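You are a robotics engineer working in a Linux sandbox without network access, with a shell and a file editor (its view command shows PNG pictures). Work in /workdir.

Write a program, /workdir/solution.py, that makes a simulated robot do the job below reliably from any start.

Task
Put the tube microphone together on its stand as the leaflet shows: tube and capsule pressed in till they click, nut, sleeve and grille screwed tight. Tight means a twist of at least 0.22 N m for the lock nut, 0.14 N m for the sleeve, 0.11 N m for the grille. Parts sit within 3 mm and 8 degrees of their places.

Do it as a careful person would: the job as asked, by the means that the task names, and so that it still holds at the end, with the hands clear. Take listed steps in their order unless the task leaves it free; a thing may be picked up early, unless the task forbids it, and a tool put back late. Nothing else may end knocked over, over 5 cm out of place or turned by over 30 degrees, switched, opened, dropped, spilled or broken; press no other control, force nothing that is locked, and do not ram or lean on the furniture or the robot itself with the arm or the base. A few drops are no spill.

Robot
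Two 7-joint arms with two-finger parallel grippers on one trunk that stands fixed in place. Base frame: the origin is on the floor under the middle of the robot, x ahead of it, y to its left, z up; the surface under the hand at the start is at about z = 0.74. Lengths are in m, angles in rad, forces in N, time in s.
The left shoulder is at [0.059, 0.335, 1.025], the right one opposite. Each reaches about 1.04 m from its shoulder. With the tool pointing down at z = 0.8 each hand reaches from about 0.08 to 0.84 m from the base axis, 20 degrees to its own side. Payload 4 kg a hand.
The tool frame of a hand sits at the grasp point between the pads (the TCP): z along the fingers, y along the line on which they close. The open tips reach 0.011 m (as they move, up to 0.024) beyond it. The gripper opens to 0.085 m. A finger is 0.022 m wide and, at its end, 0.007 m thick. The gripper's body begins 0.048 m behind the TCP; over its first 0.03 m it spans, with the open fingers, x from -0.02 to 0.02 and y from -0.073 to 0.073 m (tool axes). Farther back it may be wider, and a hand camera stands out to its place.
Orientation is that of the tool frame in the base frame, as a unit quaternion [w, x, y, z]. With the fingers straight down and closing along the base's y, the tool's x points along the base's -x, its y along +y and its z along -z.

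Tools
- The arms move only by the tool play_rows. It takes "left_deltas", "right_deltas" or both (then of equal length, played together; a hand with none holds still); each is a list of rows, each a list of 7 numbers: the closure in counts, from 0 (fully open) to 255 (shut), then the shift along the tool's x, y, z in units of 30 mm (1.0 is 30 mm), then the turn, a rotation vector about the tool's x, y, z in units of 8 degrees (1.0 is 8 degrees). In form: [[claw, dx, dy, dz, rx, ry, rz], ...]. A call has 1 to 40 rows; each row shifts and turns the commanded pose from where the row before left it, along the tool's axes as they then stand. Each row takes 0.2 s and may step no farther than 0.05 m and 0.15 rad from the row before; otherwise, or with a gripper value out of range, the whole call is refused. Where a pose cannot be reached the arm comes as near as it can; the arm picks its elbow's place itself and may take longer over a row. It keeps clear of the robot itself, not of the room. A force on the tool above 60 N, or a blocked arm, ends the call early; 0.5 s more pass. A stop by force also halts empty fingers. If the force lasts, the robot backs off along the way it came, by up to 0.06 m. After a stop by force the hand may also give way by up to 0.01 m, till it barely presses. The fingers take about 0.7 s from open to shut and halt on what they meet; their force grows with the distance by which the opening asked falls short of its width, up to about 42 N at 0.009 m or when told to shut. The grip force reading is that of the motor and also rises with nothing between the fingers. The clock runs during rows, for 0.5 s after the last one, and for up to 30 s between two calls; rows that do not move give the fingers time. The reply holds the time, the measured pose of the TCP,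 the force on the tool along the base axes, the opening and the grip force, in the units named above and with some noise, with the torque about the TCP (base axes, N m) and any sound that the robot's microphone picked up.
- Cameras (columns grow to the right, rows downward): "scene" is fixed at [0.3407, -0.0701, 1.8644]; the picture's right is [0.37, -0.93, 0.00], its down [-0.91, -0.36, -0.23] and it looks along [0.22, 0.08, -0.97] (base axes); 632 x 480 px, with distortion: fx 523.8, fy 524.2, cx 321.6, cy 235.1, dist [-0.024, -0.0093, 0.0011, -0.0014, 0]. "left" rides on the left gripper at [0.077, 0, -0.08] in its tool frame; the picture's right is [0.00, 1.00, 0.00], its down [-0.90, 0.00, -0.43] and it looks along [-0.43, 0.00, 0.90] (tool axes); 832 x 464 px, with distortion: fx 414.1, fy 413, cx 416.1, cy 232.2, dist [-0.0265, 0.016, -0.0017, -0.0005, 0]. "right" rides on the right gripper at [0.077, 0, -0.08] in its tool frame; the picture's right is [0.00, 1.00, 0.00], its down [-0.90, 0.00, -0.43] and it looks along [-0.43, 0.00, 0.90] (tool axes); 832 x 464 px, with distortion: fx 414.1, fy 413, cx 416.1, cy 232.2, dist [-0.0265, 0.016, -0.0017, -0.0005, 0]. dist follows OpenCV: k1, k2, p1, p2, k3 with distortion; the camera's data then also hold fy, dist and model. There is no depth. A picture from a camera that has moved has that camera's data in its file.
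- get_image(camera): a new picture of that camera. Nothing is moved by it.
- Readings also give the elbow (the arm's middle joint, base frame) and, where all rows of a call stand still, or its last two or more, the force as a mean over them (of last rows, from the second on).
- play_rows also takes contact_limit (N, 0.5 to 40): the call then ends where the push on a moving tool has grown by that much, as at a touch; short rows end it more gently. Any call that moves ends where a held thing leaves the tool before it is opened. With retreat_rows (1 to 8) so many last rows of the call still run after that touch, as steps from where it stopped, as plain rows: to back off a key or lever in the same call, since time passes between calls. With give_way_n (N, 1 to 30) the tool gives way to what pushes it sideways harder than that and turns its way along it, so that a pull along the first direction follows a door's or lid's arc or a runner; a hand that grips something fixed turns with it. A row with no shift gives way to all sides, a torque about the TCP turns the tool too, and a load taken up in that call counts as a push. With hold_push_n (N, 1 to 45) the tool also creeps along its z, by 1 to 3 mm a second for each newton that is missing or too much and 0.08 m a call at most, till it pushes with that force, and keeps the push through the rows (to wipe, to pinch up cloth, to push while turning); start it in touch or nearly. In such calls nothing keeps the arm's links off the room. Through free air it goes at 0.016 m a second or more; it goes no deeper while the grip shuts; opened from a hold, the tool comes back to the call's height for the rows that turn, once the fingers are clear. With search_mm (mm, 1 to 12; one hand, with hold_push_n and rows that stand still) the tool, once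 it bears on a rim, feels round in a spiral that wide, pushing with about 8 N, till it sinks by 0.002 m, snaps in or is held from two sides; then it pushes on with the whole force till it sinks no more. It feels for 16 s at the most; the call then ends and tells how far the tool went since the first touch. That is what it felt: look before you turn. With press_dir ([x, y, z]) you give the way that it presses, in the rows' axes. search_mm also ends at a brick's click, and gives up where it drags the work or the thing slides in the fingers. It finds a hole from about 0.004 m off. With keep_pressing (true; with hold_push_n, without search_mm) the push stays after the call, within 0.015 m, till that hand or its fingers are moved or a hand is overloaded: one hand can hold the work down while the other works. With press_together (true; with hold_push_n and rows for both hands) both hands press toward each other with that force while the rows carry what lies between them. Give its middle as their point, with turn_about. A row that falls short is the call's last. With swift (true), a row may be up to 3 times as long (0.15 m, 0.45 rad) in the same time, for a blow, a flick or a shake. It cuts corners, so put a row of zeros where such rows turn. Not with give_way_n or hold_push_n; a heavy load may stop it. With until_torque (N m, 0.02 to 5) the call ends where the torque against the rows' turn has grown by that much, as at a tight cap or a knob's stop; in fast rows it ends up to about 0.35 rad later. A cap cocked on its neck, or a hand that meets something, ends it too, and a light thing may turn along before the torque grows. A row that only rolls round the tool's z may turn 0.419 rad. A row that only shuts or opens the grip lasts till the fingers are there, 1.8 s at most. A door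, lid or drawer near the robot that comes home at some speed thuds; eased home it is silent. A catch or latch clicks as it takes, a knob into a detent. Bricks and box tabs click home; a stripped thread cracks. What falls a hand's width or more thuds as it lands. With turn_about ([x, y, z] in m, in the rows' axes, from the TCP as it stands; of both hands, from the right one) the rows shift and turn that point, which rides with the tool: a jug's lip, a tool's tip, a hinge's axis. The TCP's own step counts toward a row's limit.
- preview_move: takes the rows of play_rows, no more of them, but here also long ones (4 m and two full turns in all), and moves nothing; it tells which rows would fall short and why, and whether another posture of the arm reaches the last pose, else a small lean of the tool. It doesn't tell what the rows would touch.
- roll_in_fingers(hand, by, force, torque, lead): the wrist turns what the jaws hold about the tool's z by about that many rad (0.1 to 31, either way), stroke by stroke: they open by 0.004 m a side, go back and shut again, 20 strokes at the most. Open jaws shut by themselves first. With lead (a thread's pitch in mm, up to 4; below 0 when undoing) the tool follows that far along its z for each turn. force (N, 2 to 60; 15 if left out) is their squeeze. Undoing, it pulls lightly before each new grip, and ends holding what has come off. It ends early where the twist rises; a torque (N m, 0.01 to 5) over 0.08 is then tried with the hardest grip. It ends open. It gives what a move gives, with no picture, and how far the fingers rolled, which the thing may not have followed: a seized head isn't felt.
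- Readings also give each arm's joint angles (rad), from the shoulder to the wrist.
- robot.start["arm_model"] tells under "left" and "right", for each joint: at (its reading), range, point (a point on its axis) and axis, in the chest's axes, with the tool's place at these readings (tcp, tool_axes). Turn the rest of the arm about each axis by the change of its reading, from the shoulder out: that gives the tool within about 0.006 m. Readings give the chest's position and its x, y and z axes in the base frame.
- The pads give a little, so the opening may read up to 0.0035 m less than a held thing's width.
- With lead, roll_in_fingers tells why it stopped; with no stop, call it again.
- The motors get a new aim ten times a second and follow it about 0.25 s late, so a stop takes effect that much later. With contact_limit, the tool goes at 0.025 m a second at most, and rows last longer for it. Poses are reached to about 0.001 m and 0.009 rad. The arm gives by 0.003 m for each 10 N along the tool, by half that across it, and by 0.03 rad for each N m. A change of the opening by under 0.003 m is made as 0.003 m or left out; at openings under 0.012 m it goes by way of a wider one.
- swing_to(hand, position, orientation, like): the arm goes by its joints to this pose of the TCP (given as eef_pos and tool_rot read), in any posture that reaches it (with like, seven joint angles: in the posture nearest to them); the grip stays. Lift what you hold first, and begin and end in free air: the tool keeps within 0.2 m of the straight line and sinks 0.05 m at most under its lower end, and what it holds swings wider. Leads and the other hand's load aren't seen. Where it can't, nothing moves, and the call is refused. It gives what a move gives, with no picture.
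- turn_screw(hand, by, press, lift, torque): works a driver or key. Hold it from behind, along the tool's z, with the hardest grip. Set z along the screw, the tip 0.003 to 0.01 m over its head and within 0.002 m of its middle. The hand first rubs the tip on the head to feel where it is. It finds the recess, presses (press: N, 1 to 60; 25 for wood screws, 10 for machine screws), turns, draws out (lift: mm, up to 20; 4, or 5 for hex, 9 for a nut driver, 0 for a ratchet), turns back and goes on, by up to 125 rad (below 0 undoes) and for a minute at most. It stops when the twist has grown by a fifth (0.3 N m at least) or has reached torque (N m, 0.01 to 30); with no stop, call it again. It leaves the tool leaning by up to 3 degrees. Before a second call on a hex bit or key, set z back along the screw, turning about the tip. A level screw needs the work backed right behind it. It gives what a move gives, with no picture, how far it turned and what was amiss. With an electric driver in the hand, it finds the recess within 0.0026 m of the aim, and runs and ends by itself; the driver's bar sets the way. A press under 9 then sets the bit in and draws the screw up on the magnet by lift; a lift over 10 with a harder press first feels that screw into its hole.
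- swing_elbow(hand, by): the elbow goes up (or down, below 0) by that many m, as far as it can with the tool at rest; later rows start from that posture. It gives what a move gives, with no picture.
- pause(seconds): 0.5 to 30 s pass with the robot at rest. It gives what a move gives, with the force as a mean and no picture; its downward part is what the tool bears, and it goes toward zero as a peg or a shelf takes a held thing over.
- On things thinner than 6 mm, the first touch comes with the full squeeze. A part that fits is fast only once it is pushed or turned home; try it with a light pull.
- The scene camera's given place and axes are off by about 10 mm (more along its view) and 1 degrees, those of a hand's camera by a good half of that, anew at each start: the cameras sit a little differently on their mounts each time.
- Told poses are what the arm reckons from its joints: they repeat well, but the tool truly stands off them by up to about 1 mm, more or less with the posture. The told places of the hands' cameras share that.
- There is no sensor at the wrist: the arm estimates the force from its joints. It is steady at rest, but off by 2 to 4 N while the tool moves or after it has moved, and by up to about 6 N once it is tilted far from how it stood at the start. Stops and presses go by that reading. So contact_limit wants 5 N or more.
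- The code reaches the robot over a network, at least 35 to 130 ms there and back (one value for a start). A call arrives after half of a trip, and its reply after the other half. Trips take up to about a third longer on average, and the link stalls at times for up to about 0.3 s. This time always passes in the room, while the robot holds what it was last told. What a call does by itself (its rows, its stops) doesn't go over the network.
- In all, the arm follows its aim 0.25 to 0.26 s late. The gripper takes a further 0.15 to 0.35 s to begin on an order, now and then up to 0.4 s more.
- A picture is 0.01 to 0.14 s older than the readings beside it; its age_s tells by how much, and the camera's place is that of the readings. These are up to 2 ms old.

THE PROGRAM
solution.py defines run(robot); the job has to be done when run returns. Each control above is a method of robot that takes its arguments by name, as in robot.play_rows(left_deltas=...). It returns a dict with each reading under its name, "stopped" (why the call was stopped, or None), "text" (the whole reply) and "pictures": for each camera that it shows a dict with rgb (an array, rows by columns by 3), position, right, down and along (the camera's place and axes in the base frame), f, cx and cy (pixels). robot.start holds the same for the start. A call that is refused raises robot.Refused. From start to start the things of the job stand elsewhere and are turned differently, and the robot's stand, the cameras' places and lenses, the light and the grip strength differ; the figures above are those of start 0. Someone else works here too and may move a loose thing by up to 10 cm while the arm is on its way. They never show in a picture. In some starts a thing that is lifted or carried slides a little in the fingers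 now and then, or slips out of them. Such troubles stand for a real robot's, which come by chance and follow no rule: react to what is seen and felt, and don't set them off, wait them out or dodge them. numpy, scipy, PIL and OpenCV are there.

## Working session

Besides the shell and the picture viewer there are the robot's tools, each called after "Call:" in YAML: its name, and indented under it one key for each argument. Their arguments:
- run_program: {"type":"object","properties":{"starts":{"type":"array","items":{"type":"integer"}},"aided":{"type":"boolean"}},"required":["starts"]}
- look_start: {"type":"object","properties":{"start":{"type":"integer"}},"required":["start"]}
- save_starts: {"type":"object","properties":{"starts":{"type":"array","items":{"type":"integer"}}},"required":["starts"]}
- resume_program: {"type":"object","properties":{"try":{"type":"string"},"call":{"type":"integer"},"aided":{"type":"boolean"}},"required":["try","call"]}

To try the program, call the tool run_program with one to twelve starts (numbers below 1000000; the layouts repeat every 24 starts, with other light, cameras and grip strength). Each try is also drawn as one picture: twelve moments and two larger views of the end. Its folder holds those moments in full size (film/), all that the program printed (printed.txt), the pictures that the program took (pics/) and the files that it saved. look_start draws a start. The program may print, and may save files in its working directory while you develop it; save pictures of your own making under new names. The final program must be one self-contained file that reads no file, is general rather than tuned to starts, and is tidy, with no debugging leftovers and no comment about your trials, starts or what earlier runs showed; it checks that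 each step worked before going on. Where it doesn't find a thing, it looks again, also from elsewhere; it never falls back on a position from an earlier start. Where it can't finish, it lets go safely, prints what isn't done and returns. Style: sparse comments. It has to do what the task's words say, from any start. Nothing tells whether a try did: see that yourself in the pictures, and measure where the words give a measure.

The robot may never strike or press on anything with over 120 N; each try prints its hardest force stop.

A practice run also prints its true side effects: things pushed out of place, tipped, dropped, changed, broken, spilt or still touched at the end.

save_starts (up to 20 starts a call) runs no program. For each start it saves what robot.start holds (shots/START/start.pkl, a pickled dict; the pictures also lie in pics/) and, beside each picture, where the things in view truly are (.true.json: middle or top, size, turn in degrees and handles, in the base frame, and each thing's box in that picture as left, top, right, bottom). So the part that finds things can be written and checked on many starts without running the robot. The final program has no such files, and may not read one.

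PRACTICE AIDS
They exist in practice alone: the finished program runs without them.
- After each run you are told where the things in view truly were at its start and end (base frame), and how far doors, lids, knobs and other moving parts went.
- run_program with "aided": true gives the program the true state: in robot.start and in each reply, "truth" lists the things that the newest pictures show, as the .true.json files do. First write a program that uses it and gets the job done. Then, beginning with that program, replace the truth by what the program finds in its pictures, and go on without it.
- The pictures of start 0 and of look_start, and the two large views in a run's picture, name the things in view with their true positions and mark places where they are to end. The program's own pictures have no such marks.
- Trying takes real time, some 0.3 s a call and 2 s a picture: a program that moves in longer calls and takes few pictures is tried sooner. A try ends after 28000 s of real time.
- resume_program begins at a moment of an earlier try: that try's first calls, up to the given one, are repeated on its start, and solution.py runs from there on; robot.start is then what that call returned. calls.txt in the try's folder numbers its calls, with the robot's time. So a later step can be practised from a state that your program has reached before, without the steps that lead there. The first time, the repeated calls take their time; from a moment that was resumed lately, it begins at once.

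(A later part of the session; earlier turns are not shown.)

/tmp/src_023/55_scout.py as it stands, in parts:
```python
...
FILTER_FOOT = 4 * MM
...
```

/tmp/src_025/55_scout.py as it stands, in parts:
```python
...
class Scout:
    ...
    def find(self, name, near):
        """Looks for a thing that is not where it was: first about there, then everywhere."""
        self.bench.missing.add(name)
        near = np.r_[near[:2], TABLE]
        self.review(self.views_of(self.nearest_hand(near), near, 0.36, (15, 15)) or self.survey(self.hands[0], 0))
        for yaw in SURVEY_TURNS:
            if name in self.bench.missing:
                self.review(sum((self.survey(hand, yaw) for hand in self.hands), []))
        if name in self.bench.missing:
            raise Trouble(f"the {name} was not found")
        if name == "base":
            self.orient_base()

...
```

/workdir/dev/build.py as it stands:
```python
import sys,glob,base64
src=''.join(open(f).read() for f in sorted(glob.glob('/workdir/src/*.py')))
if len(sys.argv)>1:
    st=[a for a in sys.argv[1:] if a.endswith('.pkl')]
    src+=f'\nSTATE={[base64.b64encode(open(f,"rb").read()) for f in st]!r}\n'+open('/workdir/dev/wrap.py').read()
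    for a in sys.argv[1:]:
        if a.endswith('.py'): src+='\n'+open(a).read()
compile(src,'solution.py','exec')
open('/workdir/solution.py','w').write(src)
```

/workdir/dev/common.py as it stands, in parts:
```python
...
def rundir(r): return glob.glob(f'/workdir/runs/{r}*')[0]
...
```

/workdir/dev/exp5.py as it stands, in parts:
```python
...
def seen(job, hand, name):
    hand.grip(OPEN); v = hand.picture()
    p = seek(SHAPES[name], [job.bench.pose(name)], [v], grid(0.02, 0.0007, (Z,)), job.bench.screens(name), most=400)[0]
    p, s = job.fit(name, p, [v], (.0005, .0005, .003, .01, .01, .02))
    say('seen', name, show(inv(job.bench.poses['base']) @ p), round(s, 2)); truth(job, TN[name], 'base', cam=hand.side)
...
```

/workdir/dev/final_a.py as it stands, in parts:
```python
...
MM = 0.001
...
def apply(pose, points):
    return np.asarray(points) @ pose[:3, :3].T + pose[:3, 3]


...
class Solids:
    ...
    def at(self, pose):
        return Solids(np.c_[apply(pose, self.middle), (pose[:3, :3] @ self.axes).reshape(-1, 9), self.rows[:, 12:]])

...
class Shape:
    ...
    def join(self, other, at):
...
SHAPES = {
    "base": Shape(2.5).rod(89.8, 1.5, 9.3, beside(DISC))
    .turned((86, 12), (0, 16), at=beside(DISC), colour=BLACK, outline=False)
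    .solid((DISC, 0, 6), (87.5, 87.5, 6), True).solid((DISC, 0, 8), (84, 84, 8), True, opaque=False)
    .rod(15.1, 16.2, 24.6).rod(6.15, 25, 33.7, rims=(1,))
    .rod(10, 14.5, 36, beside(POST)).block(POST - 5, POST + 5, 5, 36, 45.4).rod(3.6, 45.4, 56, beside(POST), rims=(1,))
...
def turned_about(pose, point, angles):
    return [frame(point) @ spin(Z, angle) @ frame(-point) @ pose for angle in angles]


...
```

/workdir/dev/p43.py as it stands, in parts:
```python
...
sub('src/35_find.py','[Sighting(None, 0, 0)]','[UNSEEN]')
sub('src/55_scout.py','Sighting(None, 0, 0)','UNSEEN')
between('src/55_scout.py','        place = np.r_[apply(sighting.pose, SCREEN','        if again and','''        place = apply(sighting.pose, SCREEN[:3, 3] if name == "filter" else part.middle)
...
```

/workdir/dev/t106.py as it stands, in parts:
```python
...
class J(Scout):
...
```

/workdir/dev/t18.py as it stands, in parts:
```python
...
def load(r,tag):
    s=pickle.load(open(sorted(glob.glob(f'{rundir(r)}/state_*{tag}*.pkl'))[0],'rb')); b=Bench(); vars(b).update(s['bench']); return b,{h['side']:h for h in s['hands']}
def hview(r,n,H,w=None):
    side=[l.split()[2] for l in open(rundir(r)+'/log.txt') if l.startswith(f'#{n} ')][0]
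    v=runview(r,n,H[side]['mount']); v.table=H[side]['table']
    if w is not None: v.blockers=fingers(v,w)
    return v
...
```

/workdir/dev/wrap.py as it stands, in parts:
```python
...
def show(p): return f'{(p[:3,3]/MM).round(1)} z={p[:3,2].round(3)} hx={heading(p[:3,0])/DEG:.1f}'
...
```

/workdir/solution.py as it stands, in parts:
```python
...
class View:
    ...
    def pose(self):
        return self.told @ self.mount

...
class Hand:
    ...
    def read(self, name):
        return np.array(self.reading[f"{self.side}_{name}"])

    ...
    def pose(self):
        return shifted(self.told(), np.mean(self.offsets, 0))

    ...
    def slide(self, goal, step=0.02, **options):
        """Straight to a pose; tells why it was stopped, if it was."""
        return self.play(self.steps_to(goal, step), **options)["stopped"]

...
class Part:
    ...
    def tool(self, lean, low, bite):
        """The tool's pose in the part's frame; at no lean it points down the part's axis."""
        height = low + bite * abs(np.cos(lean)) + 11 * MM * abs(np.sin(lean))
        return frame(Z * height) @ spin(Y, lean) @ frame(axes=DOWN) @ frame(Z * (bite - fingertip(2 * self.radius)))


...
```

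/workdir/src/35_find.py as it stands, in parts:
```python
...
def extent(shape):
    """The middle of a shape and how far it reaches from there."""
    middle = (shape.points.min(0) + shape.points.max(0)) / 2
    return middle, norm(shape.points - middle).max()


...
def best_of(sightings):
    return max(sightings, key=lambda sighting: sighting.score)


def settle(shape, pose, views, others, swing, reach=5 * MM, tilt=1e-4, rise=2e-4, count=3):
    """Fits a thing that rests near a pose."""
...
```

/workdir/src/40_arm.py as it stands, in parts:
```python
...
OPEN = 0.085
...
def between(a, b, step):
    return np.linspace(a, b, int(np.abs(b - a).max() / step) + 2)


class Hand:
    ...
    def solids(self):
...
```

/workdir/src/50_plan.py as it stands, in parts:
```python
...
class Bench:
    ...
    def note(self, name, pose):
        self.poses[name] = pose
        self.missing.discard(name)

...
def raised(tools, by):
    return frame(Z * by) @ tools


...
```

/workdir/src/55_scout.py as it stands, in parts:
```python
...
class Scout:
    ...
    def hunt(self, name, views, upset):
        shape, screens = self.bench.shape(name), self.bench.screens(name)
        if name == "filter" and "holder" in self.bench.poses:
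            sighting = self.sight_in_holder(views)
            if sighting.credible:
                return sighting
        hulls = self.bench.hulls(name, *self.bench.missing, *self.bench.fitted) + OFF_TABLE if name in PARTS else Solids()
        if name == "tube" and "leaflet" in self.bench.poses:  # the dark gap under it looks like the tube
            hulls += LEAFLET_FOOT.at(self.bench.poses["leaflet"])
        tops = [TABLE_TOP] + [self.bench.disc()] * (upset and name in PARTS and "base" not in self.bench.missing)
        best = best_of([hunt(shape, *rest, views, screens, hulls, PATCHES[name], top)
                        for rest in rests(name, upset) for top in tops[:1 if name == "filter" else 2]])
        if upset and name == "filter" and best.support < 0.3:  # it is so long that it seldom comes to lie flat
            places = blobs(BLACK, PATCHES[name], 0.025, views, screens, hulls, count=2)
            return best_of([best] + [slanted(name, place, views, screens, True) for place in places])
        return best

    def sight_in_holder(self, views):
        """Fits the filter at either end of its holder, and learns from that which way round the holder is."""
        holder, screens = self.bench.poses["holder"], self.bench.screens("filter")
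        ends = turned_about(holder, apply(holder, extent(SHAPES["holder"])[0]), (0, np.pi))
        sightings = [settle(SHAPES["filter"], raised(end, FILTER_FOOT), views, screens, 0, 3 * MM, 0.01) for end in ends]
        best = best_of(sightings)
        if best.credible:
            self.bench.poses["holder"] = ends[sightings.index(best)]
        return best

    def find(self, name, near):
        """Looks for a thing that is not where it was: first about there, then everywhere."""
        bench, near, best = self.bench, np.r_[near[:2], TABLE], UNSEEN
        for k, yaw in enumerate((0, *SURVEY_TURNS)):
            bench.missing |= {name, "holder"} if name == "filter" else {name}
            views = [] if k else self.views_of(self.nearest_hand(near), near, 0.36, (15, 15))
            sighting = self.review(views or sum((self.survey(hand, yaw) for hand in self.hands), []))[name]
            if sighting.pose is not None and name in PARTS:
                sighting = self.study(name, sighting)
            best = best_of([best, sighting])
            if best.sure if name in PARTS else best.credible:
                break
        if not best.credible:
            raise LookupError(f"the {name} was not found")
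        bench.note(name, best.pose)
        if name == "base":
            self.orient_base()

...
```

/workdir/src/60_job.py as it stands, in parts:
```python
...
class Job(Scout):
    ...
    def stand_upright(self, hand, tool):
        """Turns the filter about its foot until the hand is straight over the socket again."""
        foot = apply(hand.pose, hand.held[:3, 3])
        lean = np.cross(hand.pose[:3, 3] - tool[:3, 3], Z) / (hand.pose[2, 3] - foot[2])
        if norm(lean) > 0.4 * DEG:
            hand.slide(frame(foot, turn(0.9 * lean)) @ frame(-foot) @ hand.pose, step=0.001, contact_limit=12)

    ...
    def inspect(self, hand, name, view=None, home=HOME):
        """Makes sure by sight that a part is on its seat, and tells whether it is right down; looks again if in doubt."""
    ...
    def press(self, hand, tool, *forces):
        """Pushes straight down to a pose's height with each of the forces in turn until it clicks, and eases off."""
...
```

```bash
cd /workdir; python3 - <<'E'
import sys; sys.path.insert(0,'/workdir/dev'); from sub import *
between('src/55_scout.py','''    def sight_in_holder(self, views):''','''    def find(self, name, near):''','''    def sight_in_holder(self, views):
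        """Fits the filter in its holder, which may have been moved and looks much the same end for end."""
        poses, screens, middle = self.bench.poses, self.bench.screens("filter", "holder"), extent(SHAPES["holder"])[0]
        holders = [holder for holder in (poses["holder"], self.hunt("holder", views, False).pose) if holder is not None]
        ends = [end for holder in holders for end in turned_about(holder, apply(holder, middle), (0, np.pi))]
        sightings = [settle(SHAPES["filter"], raised(end, FILTER_FOOT), views, screens + SHAPES["holder"].solids.at(end),
                            0, 3 * MM, 0.01) for end in ends]
        best = best_of(sightings)
        if best.credible:
            poses["holder"] = ends[sightings.index(best)]
        return best

''')
sub('src/55_scout.py','''            bench.missing |= {name, "holder"} if name == "filter" else {name}
''','''            bench.missing.add(name)
''')
E
cat > dev/t111.py <<'E'
from t18 import *
from t106 import J
import re
_settle=settle; LOG=[]
def run_case(r,tag,calls,keep,holder=None):
    b,H=load(r,tag); j=J(); j.bench=b
    if keep is not None:
        b.poses={k:v for k,v in b.poses.items() if k in keep}; b.fitted={}; b.missing=set(SHAPES)-set(keep)
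    b.missing.add('filter')
    if holder is not None: b.poses['holder']=holder
    vs=[hview(r,n,H,OPEN) for n in calls]
    if 'holder' not in b.poses:
        s=j.hunt('holder',vs,False); b.note('holder',s.pose); print('   holder',show(s.pose),f'{s.support:.2f}')
    import common; old=common.best_of; seen=[]
    def spy(x): seen[:]=x; return old(x)
    common.best_of=spy; t=time.time(); s=j.sight_in_holder(vs); common.best_of=old
    print(r,calls,show(s.pose),' '.join(f'{x.support:.2f}x{x.colour:.2f}' for x in seen),f'{time.time()-t:.1f}s',flush=True)
def imgs(r): return [int(l.split()[0][1:]) for l in open(rundir(r)+'/log.txt') if l.startswith('#') and 'get_image' in l]
if __name__=='__main__':
  r='044_start605'
  for calls in ([403,405],[407,409,412,416,418,420],[435,437,439,443,445,447],[450,452,454,458,460,462],[478,480]): run_case(r,'401_filter',calls,None)
  for d in sorted(glob.glob('/workdir/runs/04[014]_*')):
    r=os.path.basename(d); run_case(r,'ring',imgs(r)[:6],('base',))
E
cd dev; timeout 570 python3 t111.py
```

```text
044_start605 [403, 405] [ 906.54 -179.78  743.89] z=[-0.001  0.001  1.   ] hx=-15.2 0.01x0.02 0.04x0.04 0.41x0.59 0.02x0.04 3.5s
044_start605 [407, 409, 412, 416, 418, 420] [ 908.53 -181.77  743.41] z=[ 0.003 -0.001  1.   ] hx=-15.2 0.06x0.20 0.15x0.55 0.44x0.80 0.04x0.49 8.1s
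044_start605 [435, 437, 439, 443, 445, 447] [ 906.91 -180.1   744.17] z=[ 0.01  -0.011  1.   ] hx=-15.3 0.04x0.07 0.02x0.66 0.48x0.91 0.02x0.14 4.7s
044_start605 [450, 452, 454, 458, 460, 462] [ 907.52 -181.22  743.89] z=[ 0.006 -0.001  1.   ] hx=-15.3 0.02x0.01 0.04x0.09 0.53x0.78 0.01x0.01 5.7s
044_start605 [478, 480] [ 717.93 -137.2   744.  ] z=[0. 0. 1.] hx=178.5 0.00x0.25 0.00x0.25 0.1s
   holder [ 658.57 -141.61  740.52] z=[ 0. -0.  1.] hx=35.8 0.49
040_start414 [3, 7, 9, 14, 16, 18] [ 657.93 -141.78  744.56] z=[0.001 0.005 1.   ] hx=35.8 0.45x0.90 0.02x0.00 0.45x0.90 0.02x0.00 6.4s
   holder [ 724.64 -183.26  740.27] z=[ 0. -0.  1.] hx=-8.9 0.53
040_start420 [3, 5, 9, 13, 15, 17] [ 724.04 -183.49  744.3 ] z=[0.002 0.003 1.   ] hx=-8.9 0.55x0.87 0.02x0.02 0.55x0.87 0.02x0.02 6.2s
   holder [ 776.68 -250.87  740.53] z=[-0. -0.  1.] hx=-24.5 0.52
040_start421 [3, 5, 9, 13, 15, 17] [ 775.03 -250.84  744.55] z=[0.007 0.    1.   ] hx=-24.5 0.54x0.91 0.01x0.01 0.54x0.91 0.01x0.01 6.7s
   holder [ 750.57 -180.    740.54] z=[-0. -0.  1.] hx=-0.1 0.43
040_start422 [3, 5, 8, 12, 14, 16] [ 745.89 -180.15  744.84] z=[ 0.019 -0.001  1.   ] hx=-0.1 0.43x0.90 0.02x0.06 0.43x0.90 0.02x0.06 6.1s
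   holder [775.54 -93.89 740.23] z=[ 0. -0.  1.] hx=-9.1 0.38
040_start423 [3, 5, 9, 13, 15, 17] [773.19 -94.9  744.47] z=[ 0.003 -0.004  1.   ] hx=-9.1 0.37x0.90 0.01x0.03 0.37x0.90 0.01x0.03 4.5s
   holder [ 727.77 -155.35  740.22] z=[0. 0. 1.] hx=4.8 0.52
040_start424 [3, 5, 9, 13, 15, 17] [ 726.92 -155.27  744.28] z=[ 0.002 -0.001  1.   ] hx=4.8 0.54x0.91 0.02x0.08 0.54x0.91 0.02x0.08 6.1s
   holder [775.08 -93.99 740.55] z=[ 0. -0.  1.] hx=-9.0 0.37
041_start423 [3, 5, 9, 13, 15, 17] [772.79 -94.88 744.74] z=[ 0.003 -0.003  1.   ] hx=-9.0 0.39x0.90 0.01x0.03 0.39x0.90 0.01x0.03 4.2s
   holder [ 821.95 -123.24  740.53] z=[ 0. -0.  1.] hx=-14.7 0.50
041_start428 [3, 5, 8, 12, 14, 16] [ 821.87 -123.06  744.45] z=[-0.004  0.003  1.   ] hx=-14.7 0.58x0.94 0.02x0.00 0.58x0.94 0.02x0.00 3.8s
   holder [ 757.95 -163.16  740.02] z=[-0. -0.  1.] hx=-10.9 0.43
041_start429 [3, 5, 9, 13, 15, 17] [ 758.13 -162.64  743.94] z=[-0.005  0.001  1.   ] hx=-10.9 0.51x0.90 0.02x0.05 0.51x0.90 0.02x0.05 6.1s
   holder [ 729.57 -177.67  739.61] z=[0. 0. 1.] hx=6.6 0.42
041_start430 [3, 5, 9, 13, 15, 17] [ 728.74 -178.32  743.63] z=[0.007 0.003 1.   ] hx=6.6 0.59x0.90 0.02x0.05 0.59x0.90 0.02x0.05 6.3s
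   holder [ 639.58 -151.93  739.99] z=[ 0. -0.  1.] hx=7.4 0.62
041_start431 [3, 5, 9, 13, 15, 17] [ 637.41 -152.05  744.11] z=[ 0.012 -0.004  1.   ] hx=7.4 0.45x0.95 0.01x0.04 0.45x0.95 0.01x0.04 5.5s
   holder [ 751.02 -180.63  739.97] z=[-0.  0.  1.] hx=0.1 0.56
041_start446 [3, 5, 9, 13, 15, 17] [ 749.24 -181.28  744.21] z=[0.009 0.005 1.   ] hx=0.1 0.53x0.87 0.02x0.06 0.53x0.87 0.02x0.06 5.5s
   holder [ 762.67 -169.28  740.56] z=[-0. -0.  1.] hx=-4.4 0.25
044_start600 [3, 5, 9, 13, 15, 17] [ 763.87 -167.99  744.37] z=[-0.01   0.001  1.   ] hx=-4.4 0.42x0.90 0.01x0.10 0.42x0.90 0.01x0.10 5.7s
   holder [ 752.62 -197.39  740.26] z=[ 0. -0.  1.] hx=-3.9 0.48
044_start601 [3, 7, 9, 14, 16, 18] [ 751.55 -197.79  744.34] z=[0.005 0.004 1.   ] hx=-3.9 0.50x0.89 0.01x0.08 0.50x0.89 0.01x0.08 5.3s
   holder [ 860.75 -139.2   740.01] z=[-0.  0.  1.] hx=-1.5 0.33
044_start605 [3, 7, 9, 14, 16, 18] [ 862.24 -138.7   743.94] z=[-0.008 -0.001  1.   ] hx=-1.5 0.49x0.91 0.01x0.01 0.49x0.91 0.01x0.01 5.9s
   holder [ 789.37 -153.39  739.82] z=[-0.  0.  1.] hx=3.5 0.42
044_start608 [3, 7, 9, 14, 16, 18] [ 788.32 -153.61  743.88] z=[ 0.007 -0.     1.   ] hx=3.5 0.44x0.91 0.01x0.02 0.44x0.91 0.01x0.02 5.6s
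   holder [ 665.28 -187.8   740.33] z=[ 0. -0.  1.] hx=-1.2 0.62
044_start610 [3, 5, 9, 13, 15, 17] [ 664.98 -187.7   744.34] z=[-0.002 -0.003  1.   ] hx=-1.2 0.62x0.89 0.03x0.05 0.62x0.89 0.03x0.05 4.5s
   holder [776.24 -95.39 740.24] z=[-0.  0.  1.] hx=-9.3 0.57
044_start615 [3, 5, 9, 13, 15, 17] [776.14 -95.08 744.2 ] z=[-0.002  0.001  1.   ] hx=-9.3 0.56x0.91 0.01x0.04 0.56x0.91 0.01x0.04 3.9s
```

```bash
cd /workdir; python3 - <<'E'
import sys; sys.path.insert(0,'/workdir/dev'); from sub import *
sub('src/55_scout.py','''            sighting = self.sight_in_holder(views)
            if sighting.credible:''','''            sighting = self.sight_in_holder(views)
            if sighting.sure:''')
sub('src/55_scout.py','''        if best.credible:
            poses["holder"]''','''        if best.sure:
            poses["holder"]''')
E
for s in 608 601; do echo "### $s"; awk '/== ring/{f=1} /== mount/{f=0} f' runs/044_start$s/log.txt | sed 's/ T=\[[^]]*\]//; s/z=\[[^]]*\] //' | grep -v -E "swing_to|get_image|pause" | cut -c1-230; done
```

```text
### 608
  == ring real 334s
  plan ring 1.1 left (20, 0) direct open 52 1s
#36 play_rows 1 rows claw 99 sum [0. 0. 0. 0. 0. 0.] t=142.4 pos=[0.4695, 0.3235, 0.8245] F=[2.2, -2.5, 0.2] w=0.0526 g=0.0
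  hunt ring [736.4 437.3 740. ] hx=-0.0 sup 0.40 col 0.94
  spot ring [736.4 437.3 740.1] hx=0.0 moved [-0.5  0.7  0. ] 0.0 sup 0.40 col 0.94 [0.4]
  spot nut [678.1 467.1 740.1] hx=-0.0 moved [-0.4  1.   0. ] 0.0 sup 0.40 col 0.92 [0.4]
  plan ring 0.3 left (20, 0) direct open 52 2s
#40 play_rows 2 rows claw 99 sum [-0.03  0.    1.32  0.    0.    0.  ] contact_limit=10 t=151.6 pos=[0.7276, 0.4538, 0.8064] F=[0.5, -2.8, -0.4] w=0.0526 g=0.0
  spot ring [736.7 437.3 740.1] hx=-0.0 moved [ 0.3 -0.1  0. ] 0.0 sup 0.46 col 0.94 [0.46]
#42 play_rows 5 rows claw 99 sum [ 0.01 -0.01  1.34  0.    0.    0.  ] contact_limit=8 t=154.1 pos=[0.7346, 0.4408, 0.769] F=[1.3, -3.6, -0.1] w=0.0526 g=0.0
#43 play_rows 1 rows claw 183 sum [0. 0. 0. 0. 0. 0.] t=156.1 pos=[0.7344, 0.4422, 0.7697] F=[1.5, -3.4, -0.2] w=0.0248 g=3.0 | ['stopped in row 1 (left hand): the held thing left the tool; the commanded pose is now the measured o
#44 play_rows 1 rows claw 183 sum [0. 0. 0. 0. 0. 0.] t=156.9 pos=[0.7343, 0.4423, 0.7697] F=[1.5, -3.4, -0.2] w=0.0248 g=2.9
#45 play_rows 5 rows claw 183 sum [0. 0. 0. 0. 0. 0.] t=158.5 pos=[0.7344, 0.4423, 0.7696] F=[1.5, -3.4, -0.3] w=0.0248 g=3.0
#46 play_rows 7 rows claw 183 sum [ 0.57  0.   -1.56  0.    0.    0.  ] contact_limit=30 t=161.1 pos=[0.7342, 0.4425, 0.8197] F=[1.0, -2.9, -0.1] w=0.0248 g=2.6
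  held ring slid [ 3.7  0.  -3.5] turned [-0.   3.5 -0. ] sup [0.29 0.19]
  base moved [-0.1  0.2 -0.5] 0.0 sup [0.54 0.58]  
  held ring slid [-0.2 -0.  -0.1] turned [ 0. -0. -0.] sup [0.08 0.07]
  base moved [0.  0.2 0.2] 0.0 sup [0.47 0.5 ]  
#51 play_rows 3 rows claw 183 sum [-0.26 -0.    0.89 -0.    0.   -0.  ] contact_limit=10 t=168.7 pos=[0.5378, 0.2346, 0.8098] F=[-0.9, -3.3, 0.2] w=0.0248 g=2.8
  held ring slid [ 0.1 -0.  -0.1] turned [-0.  0.  0.] sup [0.09 0.08]
  base moved [0.  0.1 0.2] 0.0 sup [0.43 0.4 ]  
#53 play_rows 1 rows claw 183 sum [-0.09 -0.    0.28 -0.   -0.   -0.  ] contact_limit=10 t=170.2 pos=[0.5384, 0.234, 0.8019] F=[-0.6, -3.4, 2.1] w=0.0245 g=2.5
#54 play_rows 1 rows claw 183 sum [-0.01  0.01  0.    0.    0.    0.  ] contact_limit=10 t=171.0 pos=[0.5378, 0.2346, 0.8016] F=[0.6, -4.0, 2.7] w=0.0245 g=2.2
#55 play_rows 12 rows claw 183 sum [-0.15 -0.01  0.54  0.    0.    0.  ] contact_limit=6 t=172.7 pos=[0.5373, 0.2355, 0.7989] F=[-1.5, -2.0, 2.9] w=0.0241 g=0.4 | ["stopped in row 5 (left hand): the force on the tool changed by as
  lowered ring 8.5
  RECOVER it has left the fingers
#56 play_rows 1 rows claw 147 sum [0. 0. 0. 0. 0. 0.] t=173.9 pos=[0.537, 0.2346, 0.7988] F=[-1.8, -1.8, 1.2] w=0.036 g=0.0
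#57 play_rows 3 rows claw 147 sum [ 0.03  0.01 -1.65  0.    0.    0.  ] contact_limit=15 t=176.5 pos=[0.5376, 0.2485, 0.8465] F=[-1.1, -2.0, -1.9] w=0.036 g=0.0
  == ring real 383s
#60 play_rows 1 rows claw 0 sum [0. 0. 0. 0. 0. 0.] t=183.4 pos=[0.5388, 0.2905, 0.8495] F=[-0.3, -1.7, 0.4] w=0.085 g=0.0
  base moved [-0.5 -0.4  0.3] 0.0 sup [0.35 0.39]  
  seated ring [ 0.3  0.3 -0.2] hx=-0.0 sup 0.34 col 0.98 2 False
  seated ring [ 0.4  0.4 -0.2] hx=0.0 sup 0.35 col 0.98 2 True
### 601
  == ring real 349s
  plan ring 0.8 left (-10, 0) direct open 52 1s
#38 play_rows 1 rows claw 99 sum [0. 0. 0. 0. 0. 0.] t=139.6 pos=[0.6782, 0.0723, 0.87] F=[1.8, 1.1, -0.9] w=0.0524 g=0.2
  hunt ring [550.  177.7 740.1] hx=-0.0 sup 0.72 col 0.94
  spot ring [550.  177.7 740.1] hx=-0.0 moved [0.4 0.2 0. ] 0.0 sup 0.73 col 0.94 [0.73]
  plan ring 0.2 left (-10, 0) direct open 52 1s
#41 play_rows 2 rows claw 99 sum [ 0.01 -0.01  1.33  0.   -0.    0.  ] contact_limit=10 t=144.5 pos=[0.5573, 0.1715, 0.8078] F=[-0.3, -0.7, 1.3] w=0.0524 g=0.1
  spot ring [549.9 177.9 740.1] hx=-0.0 moved [-0.1  0.1  0.1] 0.0 sup 0.68 col 0.96 [0.68]
#43 play_rows 4 rows claw 99 sum [-0.01  0.    1.33  0.   -0.    0.  ] contact_limit=8 t=147.0 pos=[0.552, 0.1762, 0.7686] F=[1.4, -0.5, 0.0] w=0.0524 g=0.1
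#44 play_rows 1 rows claw 183 sum [0. 0. 0. 0. 0. 0.] t=148.2 pos=[0.5522, 0.1762, 0.7687] F=[1.4, -0.5, 0.2] w=0.0236 g=4.7
#45 play_rows 5 rows claw 183 sum [0. 0. 0. 0. 0. 0.] t=149.7 pos=[0.5522, 0.1762, 0.7687] F=[1.5, -0.5, 0.4] w=0.0236 g=4.5
#46 play_rows 7 rows claw 183 sum [-0.29  0.   -1.65  0.02 -0.02 -0.  ] contact_limit=30 t=152.3 pos=[0.5523, 0.176, 0.8189] F=[1.7, 0.1, -1.6] w=0.0236 g=4.7
  held ring slid [ 0.  -0.  -0.5] turned [ 0. -0.  0.] sup [0.31 0.2 ]
  base moved [-0.3 -0.2  0.1] -0.0 sup [0.6  0.64]  
  held ring slid [-0. -0.  0.] turned [ 0.  0. -0.] sup [0.26 0.26]
  base moved [ 0.1  0.1 -0. ] -0.0 sup [0.54 0.52]  
#51 play_rows 3 rows claw 183 sum [ 0.16  0.    0.92 -0.   -0.    0.  ] contact_limit=10 t=162.4 pos=[0.7047, 0.1343, 0.814] F=[1.7, 0.1, 0.4] w=0.0236 g=4.7
  held ring slid [ 2.5  0.1 -3. ] turned [-0.   0.3 -0. ] sup [0.25 0.2 ]
  base moved [0.  0.1 0. ] -0.0 sup [0.51 0.48]  
#53 play_rows 1 rows claw 183 sum [-0.03 -0.    0.4   0.   -0.04 -0.  ] contact_limit=10 t=164.0 pos=[0.7079, 0.1364, 0.8033] F=[-0.8, 0.1, 0.8] w=0.0236 g=5.2
#54 play_rows 12 rows claw 183 sum [0.1  0.   0.56 0.   0.   0.  ] contact_limit=6 t=165.5 pos=[0.708, 0.1364, 0.8025] F=[-1.5, 0.8, 1.1] w=0.0236 g=5.0 | ["stopped in row 5 (left hand): the force on the tool changed by as much as
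  lowered ring 10.6
  held ring slid [-0.2  0.1  0.1] turned [-0.  0.  0.] sup [0.26 0.26]
#56 play_rows 11 rows claw 183 sum [ 0.11  0.01  0.54  0.02 -0.04  0.01] contact_limit=9 t=168.5 pos=[0.7071, 0.1361, 0.7917] F=[-0.7, 0.2, 2.1] w=0.0256 g=13.5 | ['stopped in row 10 (left hand): the held thing left the tool; the 
  lowered ring -0.4
#57 play_rows 1 rows claw 129 sum [0. 0. 0. 0. 0. 0.] t=169.7 pos=[0.708, 0.1364, 0.7923] F=[0.0, -0.2, 1.0] w=0.0419 g=0.1
#58 play_rows 3 rows claw 129 sum [-0.03 -0.01 -1.68  0.    0.    0.  ] contact_limit=10 t=172.3 pos=[0.7012, 0.1308, 0.8425] F=[-1.2, -1.6, -1.0] w=0.0425 g=0.1
  seated ring [-0.4  0.3  8.8] hx=0.0 sup 0.12 col 0.63 1 False
#61 play_rows 1 rows claw 0 sum [0. 0. 0. 0. 0. 0.] t=176.0 pos=[0.6709, 0.115, 0.8629] F=[0.6, -1.1, 0.0] w=0.0851 g=0.0
  base moved [ 0.1 -0.2  0.2] -0.0 sup [0.43 0.47]  
  seated ring [-0.5 -0.   5.1] hx=-0.0 sup 0.11 col 0.70 2 False
  seated ring [-2.3 -1.3  5.4] hx=-2.6 sup 0.45 col 0.97 2 True
  base moved [ 0.1  0.2 -0.4] -0.0 sup [0.59 0.65]  
#67 play_rows 1 rows claw 255 sum [0. 0. 0. 0. 0. 0.] t=188.8 pos=[0.7077, 0.1361, 0.8517] F=[0.7, 0.8, -1.4] w=0.0 g=34.2
#68 play_rows 2 rows claw 255 sum [ 0.01 -0.01  1.23  0.   -0.    0.  ] contact_limit=10 t=190.8 pos=[0.7073, 0.1365, 0.8143] F=[1.0, -0.6, 1.6] w=0.0 g=34.4
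#69 play_rows 13 rows claw 255 sum [-0.   -0.    0.65  0.    0.    0.  ] contact_limit=6 t=193.2 pos=[0.7076, 0.1356, 0.8093] F=[0.0, 0.2, 2.8] w=0.0 g=34.4 | ["stopped in row 9 (left hand): the force on the tool changed by as muc
  lowered None 8.2
#70 play_rows 27 rows claw 255 sum [ 0.   -0.    0.87  0.    0.    0.  ] contact_limit=31.0 t=198.3 pos=[0.7078, 0.1355, 0.8098] F=[-3.5, 0.3, 4.7] w=0.0 g=34.3 | ["stopped in row 23 (left hand): the force on the tool changed by a
#71 play_rows 1 rows claw 255 sum [0. 0. 0. 0. 0. 0.] t=199.0 pos=[0.7078, 0.1358, 0.8098] F=[-2.4, -0.5, 4.3] w=0.0 g=33.8
#72 play_rows 3 rows claw 255 sum [ 0.01 -0.02 -1.38  0.01  0.03 -0.02] contact_limit=10 t=201.3 pos=[0.7074, 0.1373, 0.8502] F=[0.3, -1.3, -0.9] w=0.0 g=33.9
#73 play_rows 1 rows claw 105 sum [0. 0. 0. 0. 0. 0.] t=202.7 pos=[0.7074, 0.1372, 0.8505] F=[0.3, -1.3, -0.9] w=0.0504 g=0.1
  seated ring [-0.3  0.3 -1. ] hx=0.0 sup 0.16 col 0.96 1 False
#76 play_rows 1 rows claw 0 sum [0. 0. 0. 0. 0. 0.] t=206.1 pos=[0.7159, 0.1845, 0.8598] F=[0.1, 0.5, -0.6] w=0.0851 g=0.0
  base moved [0.  0.4 0.3] -0.0 sup [0.36 0.41]  
  seated ring [-0.4 -0.1  5.6] hx=-0.0 sup 0.11 col 0.72 2 False
  seated ring [-2.1 -0.8  5.4] hx=-2.6 sup 0.46 col 0.97 2 True
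  RECOVER it does not go home
#80 play_rows 3 rows claw 0 sum [ 0.01  0.02 -1.66  0.01 -0.02 -0.02] contact_limit=15 t=217.6 pos=[0.6565, 0.1067, 0.91] F=[0.3, 0.2, -1.8] w=0.0851 g=0.1
  == ring real 456s
  plan ring 1.1 left (35, 0) direct open 52 1s
#82 play_rows 1 rows claw 99 sum [0. 0. 0. 0. 0. 0.] t=220.7 pos=[0.6566, 0.1074, 0.9095] F=[0.4, 0.2, -1.9] w=0.0524 g=0.0
  hunt ring False sup 0.00 col 0.00 NO
  spot ring [709.2 136.5 772.1] hx=168.6 moved [-0.6 -0.1  0.1] 2.8 sup 0.55 col 0.94 [0.55]
  plan ring 0.4 left (35, 0) direct open 52 1s
#85 play_rows 3 rows claw 99 sum [ 0.11 -0.02  1.34 -0.07 -0.32 -0.13] contact_limit=10 t=227.8 pos=[0.7103, 0.1623, 0.8366] F=[0.3, 1.9, -0.3] w=0.0524 g=0.0
  spot ring [709.9 136.9 773.2] hx=169.0 moved [0.7 0.4 1.1] 0.9 sup 0.55 col 0.94 [0.55]
#87 play_rows 4 rows claw 99 sum [ 0.03  0.01  1.3   0.11 -0.03  0.03] contact_limit=8 t=230.3 pos=[0.7151, 0.1453, 0.8024] F=[0.1, 0.2, 0.4] w=0.0524 g=0.0
#88 play_rows 1 rows claw 183 sum [0. 0. 0. 0. 0. 0.] t=232.3 pos=[0.7148, 0.1454, 0.8027] F=[0.5, 0.2, 1.6] w=0.0252 g=3.5 | ['stopped in row 1 (left hand): the held thing left the tool; the commanded pose is now the measured one
#89 play_rows 1 rows claw 183 sum [0. 0. 0. 0. 0. 0.] t=233.1 pos=[0.7147, 0.1454, 0.8027] F=[1.0, 0.1, 0.5] w=0.0252 g=3.1
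#90 play_rows 5 rows claw 183 sum [0. 0. 0. 0. 0. 0.] t=234.7 pos=[0.7147, 0.1455, 0.8027] F=[0.9, 0.6, 0.2] w=0.0252 g=2.8
#91 play_rows 7 rows claw 183 sum [ 0.52  0.49 -1.5   0.    0.    0.  ] contact_limit=30 t=237.3 pos=[0.7144, 0.146, 0.8524] F=[-0.3, 1.7, -3.1] w=0.0252 g=3.8
  held ring slid [ 0.5  0.2 -0.1] turned [-0.  0. -0.] sup [0.52 0.41]
  base moved [ 0.  -0.7  0. ] -0.0 sup [0.68 0.71]  
  held ring slid [ 0.1  0.  -0.2] turned [-0. -0. -0.] sup [0.34 0.46]
  base moved [ 0.   0.2 -0.2] -0.0 sup [0.57 0.56]  
#96 play_rows 3 rows claw 183 sum [-0.55 -0.    0.77  0.    0.    0.  ] contact_limit=10 t=245.9 pos=[0.7067, 0.1466, 0.8152] F=[-1.0, 2.5, 0.3] w=0.0252 g=3.6
  held ring slid [ 0.  0. -0.] turned [-0.  0.  0.] sup [0.37 0.33]
  base moved [-0.   0.2 -0.2] -0.0 sup [0.53 0.58]  
#98 play_rows 1 rows claw 183 sum [-0.18 -0.    0.25  0.   -0.    0.  ] contact_limit=10 t=247.4 pos=[0.7067, 0.1466, 0.8059] F=[-0.5, 2.0, -0.9] w=0.0252 g=3.6
#99 play_rows 12 rows claw 183 sum [-0.33  0.    0.46  0.    0.    0.  ] contact_limit=6 t=249.7 pos=[0.7071, 0.1472, 0.7988] F=[-0.9, 0.8, 0.9] w=0.0245 g=0.7 | ["stopped in row 9 (left hand): the force on the tool changed by as 
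  lowered ring 3.8
  RECOVER it has left the fingers
#100 play_rows 1 rows claw 147 sum [0. 0. 0. 0. 0. 0.] t=250.9 pos=[0.7074, 0.1463, 0.7986] F=[-0.3, 0.5, -0.3] w=0.036 g=0.1
#101 play_rows 3 rows claw 147 sum [ 0.02 -0.01 -1.64  0.01 -0.   -0.02] contact_limit=15 t=253.5 pos=[0.7043, 0.1737, 0.8397] F=[1.0, 1.0, -1.2] w=0.036 g=0.1
  == ring real 502s
#104 play_rows 1 rows claw 0 sum [0. 0. 0. 0. 0. 0.] t=261.5 pos=[0.7085, 0.1987, 0.851] F=[1.6, 0.6, -1.3] w=0.0851 g=0.1
  base moved [-0.4  0.4  0.3] -0.0 sup [0.44 0.49]  
  seated ring [-0.3  0.3 -0.2] hx=-0.0 sup 0.60 col 0.98 2 False
  seated ring [-0.4  0.3 -0.2] hx=0.0 sup 0.61 col 0.98 2 True
```

```bash
cd /workdir; awk '/== filter/{f=1} f' runs/044_start615/log.txt | sed 's/z=\[[^]]*\] //' | grep -v -E "swing_to|get_image|pause" | cut -c1-260 | sed -n 8,34p
```

```text
  spot holder [775.  -95.3 739.6] hx=-9.3 moved [ 0.1 -0.5  0.1] 0.1 sup 0.56 col 0.91 [0.56]
  spot filter in holder True 0.06
#341 play_rows 4 rows claw 147 sum [-0.    0.01  1.32 -0.01  0.    0.  ] contact_limit=8 t=1021.4 pos=[0.773, -0.1073, 0.8402] F=[0.6, -1.0, 0.9] T=[0.07, 0.1, -0.12] w=0.0353 g=0.0
#342 play_rows 1 rows claw 255 sum [0. 0. 0. 0. 0. 0.] t=1022.8 pos=[0.773, -0.1077, 0.8402] F=[0.4, 0.1, 0.5] T=[0.06, 0.13, -0.16] w=0.0129 g=49.9
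#343 play_rows 7 rows claw 255 sum [ 1.61  0.01 -0.42 -0.01 -0.   -0.01] contact_limit=30 t=1025.3 pos=[0.773, -0.1081, 0.8903] F=[1.0, 0.3, -0.6] T=[0.19, 0.27, -0.25] w=0.0129 g=49.8
  held filter slid [ 1.3  0.1 -1.1] turned [-0.1  0.3 -0.2] sup [0.2  0.17]
  base moved [-0.6  1.1  0.2] -0.08 sup [0.58 0.64]  
  held filter slid [ 0.4  0.  -0.2] turned [ 0. -0. -0.] sup [0.34 0.34]
  base moved [ 0.  -0.1 -0. ] -0.09 sup [0.48 0.22]  
#349 play_rows 3 rows claw 255 sum [-0.91  0.    0.25 -0.01  0.    0.01] contact_limit=10 t=1035.8 pos=[0.5643, 0.2416, 0.8859] F=[0.8, -0.8, 0.6] T=[-0.1, 0.31, -0.05] w=0.0129 g=49.4
  held filter slid [-0. -0.  0.] turned [0. 0. 0.] sup [0.28 0.3 ]
  base moved [ 0.1 -0.6  0.6] -0.17 sup [0.43 0.37]  
#351 play_rows 1 rows claw 255 sum [-0.27  0.01  0.06 -0.02 -0.    0.  ] contact_limit=10 t=1038.5 pos=[0.5644, 0.2417, 0.8783] F=[3.4, -1.9, -1.7] T=[0.31, 0.34, 0.2] w=0.0129 g=49.3
#352 play_rows 21 rows claw 255 sum [-1.    0.    0.27  0.    0.    0.  ] contact_limit=6 t=1041.1 pos=[0.5641, 0.241, 0.8686] F=[3.5, -1.6, 0.9] T=[0.09, 0.42, 0.07] w=0.0129 g=49.2 | ["stopped in row 10 (right hand): the force on the tool changed by as much 
  lowered filter 15.9
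#353 play_rows 1 rows claw 255 sum [ 0.01  0.01  0.02  0.01 -0.05  0.02] contact_limit=12 t=1041.8 pos=[0.5648, 0.2416, 0.8684] F=[1.5, -2.2, 0.3] T=[0.06, 0.37, -0.2] w=0.0129 g=50.0
#354 play_rows 30 rows claw 255 sum [-0.96  0.01  0.27  0.    0.    0.  ] contact_limit=26.0 t=1048.4 pos=[0.5653, 0.2443, 0.8601] F=[-4.3, -3.3, 22.8] T=[0.02, 0.58, -0.42] w=0.0129 g=49.6
#355 play_rows 4 rows claw 255 sum [ 0.72  0.   -0.1  -0.02  0.2  -0.05] t=1049.7 pos=[0.5653, 0.2442, 0.86] F=[-0.4, -1.7, -0.8] T=[0.32, 0.27, -0.31] w=0.0129 g=49.4
#356 play_rows 3 rows claw 255 sum [-0.03 -0.01 -0.07 -0.02  0.18  0.01] contact_limit=12 t=1050.9 pos=[0.5647, 0.2423, 0.8599] F=[2.3, -1.9, 1.6] T=[-0.07, 0.4, 0.12] w=0.0129 g=50.3
#357 play_rows 1 rows claw 177 sum [0. 0. 0. 0. 0. 0.] t=1052.0 pos=[0.5649, 0.2426, 0.8599] F=[2.0, 0.0, 1.1] T=[0.07, 0.26, -0.03] w=0.0259 g=0.1
#358 play_rows 3 rows claw 177 sum [ 0.01  0.   -1.65 -0.   -0.01 -0.  ] contact_limit=10 t=1054.6 pos=[0.5567, 0.1953, 0.8716] F=[1.8, -0.3, -1.2] T=[0.26, 0.34, -0.18] w=0.0259 g=0.0
#362 play_rows 1 rows claw 0 sum [0. 0. 0. 0. 0. 0.] t=1059.3 pos=[0.5662, 0.1464, 0.9202] F=[1.3, 1.4, -0.2] T=[0.21, 0.38, -0.07] w=0.0851 g=0.0
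  base moved [0.1 0.1 0. ] -0.04 sup [0.38 0.43]  
  seated filter [-0.3 -0.   6. ] hx=0.4 sup 0.40 col 0.98 2 False
  seated filter [0.2 0.8 6. ] hx=-0.3 sup 0.43 col 0.98 2 True
  RECOVER it is not on its seat
#369 play_rows 3 rows claw 0 sum [-0.01 -0.02 -1.66 -0.03 -0.01 -0.01] contact_limit=15 t=1076.2 pos=[0.4328, 0.2038, 0.9566] F=[2.7, -1.3, -0.5] T=[0.25, 0.22, -0.1] w=0.0851 g=0.0
```

```bash
cd /workdir; python3 - <<'E'
import sys; sys.path.insert(0,'/workdir/dev'); from sub import *
between('src/60_job.py','''        if hand.pose[2, 3] < max(tool[2, 3] + 6.5 * MM, height - 6 * MM):''','''    def inspect(''','''        if hand.pose[2, 3] > max(tool[2, 3] + 6.5 * MM, height - 6 * MM):
            hand.slide(raised(hand.pose, 0.02), step=0.004, contact_limit=30)
            return False
        self.stand_upright(hand, tool)
        if hand.pose[2, 3] > tool[2, 3] + 3 * MM:
            self.press(hand, tool, 30)
            self.stand_upright(hand, tool)
        return True

''')
E
python3 dev/build.py; cp solution.py dev/final_b.py; python3 -m pyflakes solution.py 2>&1 | head; python3 -c "import ast;ast.parse(open('solution.py').read())"; awk 'length>130' solution.py; grep -n FAR_EDGE solution.py; wc -l solution.py; sed -n '/^    def hunt(self/,/^    def study/p' solution.py
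```

```text
python3.13: No module named pyflakes
2441 solution.py
    def hunt(self, name, views, upset):
        shape, screens = self.bench.shape(name), self.bench.screens(name)
        if name == "filter" and "holder" in self.bench.poses:
            sighting = self.sight_in_holder(views)
            if sighting.sure:
                return sighting
        hulls = self.bench.hulls(name, *self.bench.missing, *self.bench.fitted) + OFF_TABLE if name in PARTS else Solids()
        if name == "tube" and "leaflet" in self.bench.poses:  # the dark gap under it looks like the tube
            hulls += LEAFLET_FOOT.at(self.bench.poses["leaflet"])
        tops = [TABLE_TOP] + [self.bench.disc()] * (upset and name in PARTS and "base" not in self.bench.missing)
        best = best_of([hunt(shape, *rest, views, screens, hulls, PATCHES[name], top)
                        for rest in rests(name, upset) for top in tops[:1 if name == "filter" else 2]])
        if upset and name == "filter" and best.support < 0.3:  # it is so long that it seldom comes to lie flat
            places = blobs(BLACK, PATCHES[name], 0.025, views, screens, hulls, count=2)
            return best_of([best] + [slanted(name, place, views, screens, True) for place in places])
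        return best

    def sight_in_holder(self, views):
        """Fits the filter in its holder, which may have been moved and looks much the same end for end."""
        poses, screens, middle = self.bench.poses, self.bench.screens("filter", "holder"), extent(SHAPES["holder"])[0]
        holders = [holder for holder in (poses["holder"], self.hunt("holder", views, False).pose) if holder is not None]
        ends = [end for holder in holders for end in turned_about(holder, apply(holder, middle), (0, np.pi))]
        sightings = [settle(SHAPES["filter"], raised(end, FILTER_FOOT), views, screens + SHAPES["holder"].solids.at(end),
                            0, 3 * MM, 0.01) for end in ends]
        best = best_of(sightings)
        if best.sure:
            poses["holder"] = ends[sightings.index(best)]
        return best

    def find(self, name, near):
        """Looks for a thing that is not where it was: first about there, then everywhere."""
        bench, near, best = self.bench, np.r_[near[:2], TABLE], UNSEEN
        for k, yaw in enumerate((0, *SURVEY_TURNS)):
            bench.missing.add(name)
            views = [] if k else self.views_of(self.nearest_hand(near), near, 0.36, (15, 15))
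            sighting = self.review(views or sum((self.survey(hand, yaw) for hand in self.hands), []))[name]
            if sighting.pose is not None and name in PARTS:
                sighting = self.study(name, sighting)
            best = best_of([best, sighting])
            if best.sure if name in PARTS else best.credible:
                break
        if not best.credible:
            raise LookupError(f"the {name} was not found")
        bench.note(name, best.pose)
        if name == "base":
            self.orient_base()

    def study(self, name, sighting, again=True):
```

Call:
run_program:
  starts: [722,723,724,725,726,727]

```text
start 722: the program ran to its end; ended at 1368 s after 436 calls; force stops 0; side effects: none; picture: runs/045_start722/film.png
truly, at the start (base frame, m): stand base middle [0.514, 0.235, 0.768], turned 13.0 degrees; rubber ring middle [0.667, 0.164, 0.745], turned 130.0 degrees; shock mount middle [0.706, 0.321, 0.751], turned 91.0 degrees; microphone body middle [0.634, 0.458, 0.763], turned -159.0 degrees; pop filter middle [0.698, -0.111, 0.851], turned -97.0 degrees; lock nut middle [0.725, 0.087, 0.749], turned -62.0 degrees; vacuum tube middle [0.531, -0.041, 0.75], turned -17.0 degrees; sleeve middle [0.658, -0.006, 0.763], turned 0.0 degrees; capsule middle [0.464, -0.045, 0.752], turned 45.0 degrees; grille middle [0.493, -0.237, 0.763], turned 123.0 degrees; parts holder middle [0.628, -0.103, 0.752], turned -97.0 degrees
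truly, at the end (base frame, m): stand base middle [0.514, 0.234, 0.768], turned 13.0 degrees; shock mount middle [0.513, 0.237, 0.787], turned 13.0 degrees; microphone body middle [0.518, 0.222, 0.803], turned 140.0 degrees; pop filter middle [0.531, 0.162, 0.865], turned 13.0 degrees; sleeve middle [0.518, 0.222, 0.861], turned 75.0 degrees; grille middle [0.518, 0.222, 0.925], turned -108.0 degrees
ring: it has left the fingers; trying again
mount: the left arm was stopped: stopped (left hand): the held thing left the tool; the commanded pose is now the measured one; trying again
mount: it could not be lifted: stopped in row 6 (left hand): the held thing left the tool; the commanded pose is now the measured one; trying again
The microphone is assembled.

start 723: the program ran to its end; ended at 1018 s after 366 calls; force stops 0; side effects: none; picture: runs/045_start723/film.png
truly, at the start (base frame, m): stand base middle [0.686, 0.169, 0.768], turned -75.0 degrees; rubber ring middle [0.523, 0.139, 0.745], turned -86.0 degrees; shock mount middle [0.72, 0.38, 0.751], turned 72.0 degrees; microphone body middle [0.55, 0.329, 0.763], turned 99.0 degrees; pop filter middle [0.774, -0.084, 0.851], turned -80.0 degrees; lock nut middle [0.51, 0.203, 0.749], turned -56.0 degrees; vacuum tube middle [0.629, 0.018, 0.75], turned 45.0 degrees; sleeve middle [0.429, 0.057, 0.763], turned -38.0 degrees; capsule middle [0.528, 0.095, 0.752], turned -177.0 degrees; grille middle [0.644, -0.249, 0.763], turned -39.0 degrees
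truly, at the end (base frame, m): stand base middle [0.687, 0.169, 0.768], turned -75.0 degrees; shock mount middle [0.689, 0.17, 0.787], turned -75.0 degrees; microphone body middle [0.675, 0.166, 0.803], turned -23.0 degrees; pop filter middle [0.615, 0.15, 0.865], turned -75.0 degrees; lock nut middle [0.737, 0.183, 0.797], turned -16.0 degrees; sleeve middle [0.675, 0.166, 0.861], turned -150.0 degrees; grille middle [0.675, 0.166, 0.925], turned 39.0 degrees
The microphone is assembled.

start 724: the program ran to its end; ended at 1137 s after 372 calls; force stops 0; side effects: none; picture: runs/045_start724/film.png
truly, at the start (base frame, m): stand base middle [0.541, 0.026, 0.768], turned -176.0 degrees; rubber ring middle [0.618, 0.513, 0.745], turned 1.0 degrees; shock mount middle [0.589, 0.364, 0.751], turned 70.0 degrees; microphone body middle [0.796, 0.426, 0.763], turned -152.0 degrees; pop filter middle [0.717, -0.184, 0.851], turned -87.0 degrees; lock nut middle [0.598, 0.26, 0.749], turned -26.0 degrees; vacuum tube middle [0.605, -0.119, 0.75], turned -154.0 degrees; sleeve middle [0.735, 0.145, 0.763], turned -65.0 degrees; capsule middle [0.599, -0.266, 0.752], turned 52.0 degrees; grille middle [0.722, -0.056, 0.763], turned -40.0 degrees
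truly, at the end (base frame, m): stand base middle [0.542, 0.025, 0.768], turned -176.0 degrees; shock mount middle [0.542, 0.022, 0.787], turned -176.0 degrees; microphone body middle [0.542, 0.038, 0.803], turned 88.0 degrees; pop filter middle [0.538, 0.098, 0.865], turned -177.0 degrees; lock nut middle [0.546, -0.027, 0.797], turned -113.0 degrees; sleeve middle [0.542, 0.038, 0.861], turned 19.0 degrees; grille middle [0.542, 0.038, 0.925], turned -156.0 degrees
grille: it is not where it was; trying again
The microphone is assembled.

start 725: the program ran to its end; ended at 1137 s after 388 calls; force stops 0; side effects: none; picture: runs/045_start725/film.png
truly, at the start (base frame, m): stand base middle [0.71, 0.147, 0.768], turned 95.0 degrees; rubber ring middle [0.73, 0.342, 0.745], turned 74.0 degrees; shock mount middle [0.486, 0.39, 0.751], turned -53.0 degrees; microphone body middle [0.535, 0.221, 0.763], turned 131.0 degrees; pop filter middle [0.861, -0.139, 0.851], turned -91.0 degrees; lock nut middle [0.696, 0.508, 0.749], turned -61.0 degrees; vacuum tube middle [0.507, 0.157, 0.75], turned 5.0 degrees; sleeve middle [0.7, -0.001, 0.763], turned -13.0 degrees; capsule middle [0.524, -0.115, 0.752], turned 159.0 degrees; grille middle [0.549, 0.041, 0.763], turned -54.0 degrees
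truly, at the end (base frame, m): stand base middle [0.711, 0.147, 0.768], turned 95.0 degrees; shock mount middle [0.708, 0.146, 0.787], turned 95.0 degrees; microphone body middle [0.725, 0.148, 0.803], turned 122.0 degrees; pop filter middle [0.785, 0.153, 0.865], turned -86.0 degrees; lock nut middle [0.659, 0.143, 0.797], turned 147.0 degrees; sleeve middle [0.725, 0.148, 0.861], turned -135.0 degrees; grille middle [0.725, 0.148, 0.925], turned 89.0 degrees
The microphone is assembled.

start 726: the program ran to its end; ended at 1258 s after 480 calls; force stops 0; side effects: none; picture: runs/045_start726/film.png
truly, at the start (base frame, m): stand base middle [0.713, 0.056, 0.768], turned -80.0 degrees; rubber ring middle [0.686, 0.353, 0.745], turned -81.0 degrees; shock mount middle [0.578, 0.402, 0.751], turned 8.0 degrees; microphone body middle [0.696, 0.237, 0.763], turned 29.0 degrees; pop filter middle [0.657, -0.14, 0.851], turned -54.0 degrees; lock nut middle [0.483, 0.208, 0.749], turned 173.0 degrees; vacuum tube middle [0.568, 0.108, 0.75], turned -57.0 degrees; sleeve middle [0.452, 0.036, 0.763], turned 17.0 degrees; capsule middle [0.803, -0.092, 0.752], turned -168.0 degrees; grille middle [0.56, -0.012, 0.763], turned 95.0 degrees; parts holder middle [0.6, -0.181, 0.752], turned -54.0 degrees
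truly, at the end (base frame, m): stand base middle [0.714, 0.056, 0.768], turned -80.0 degrees; shock mount middle [0.717, 0.057, 0.787], turned -80.0 degrees; microphone body middle [0.702, 0.055, 0.803], turned -11.0 degrees; pop filter middle [0.642, 0.042, 0.865], turned -80.0 degrees; lock nut middle [0.765, 0.065, 0.797], turned 31.0 degrees; sleeve middle [0.702, 0.055, 0.861], turned -145.0 degrees; grille middle [0.702, 0.055, 0.925], turned -160.0 degrees
capsule: it could not be lifted: stopped in row 5 (left hand): the held thing left the tool; the commanded pose is now the measured one; trying again
The microphone is assembled.

start 727: the program ran to its end; ended at 1122 s after 385 calls; force stops 0; side effects: none; picture: runs/045_start727/film.png
truly, at the start (base frame, m): stand base middle [0.629, 0.072, 0.768], turned -179.0 degrees; rubber ring middle [0.459, 0.184, 0.745], turned -85.0 degrees; shock mount middle [0.646, 0.459, 0.751], turned 128.0 degrees; microphone body middle [0.609, 0.246, 0.763], turned 131.0 degrees; pop filter middle [0.762, -0.103, 0.851], turned -59.0 degrees; lock nut middle [0.483, -0.003, 0.749], turned 144.0 degrees; vacuum tube middle [0.657, -0.111, 0.75], turned -63.0 degrees; sleeve middle [0.507, -0.105, 0.763], turned -117.0 degrees; capsule middle [0.556, -0.173, 0.752], turned -164.0 degrees; grille middle [0.774, 0.062, 0.763], turned 147.0 degrees; parts holder middle [0.702, -0.139, 0.752], turned -59.0 degrees
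truly, at the end (base frame, m): stand base middle [0.57, 0.084, 0.768], turned -179.0 degrees; shock mount middle [0.571, 0.081, 0.787], turned -180.0 degrees; microphone body middle [0.572, 0.097, 0.803], turned 78.0 degrees; pop filter middle [0.572, 0.158, 0.865], turned -180.0 degrees; lock nut middle [0.571, 0.032, 0.797], turned 156.0 degrees; sleeve middle [0.572, 0.097, 0.861], turned -120.0 degrees; grille middle [0.572, 0.097, 0.925], turned -151.0 degrees
The microphone is assembled.
```

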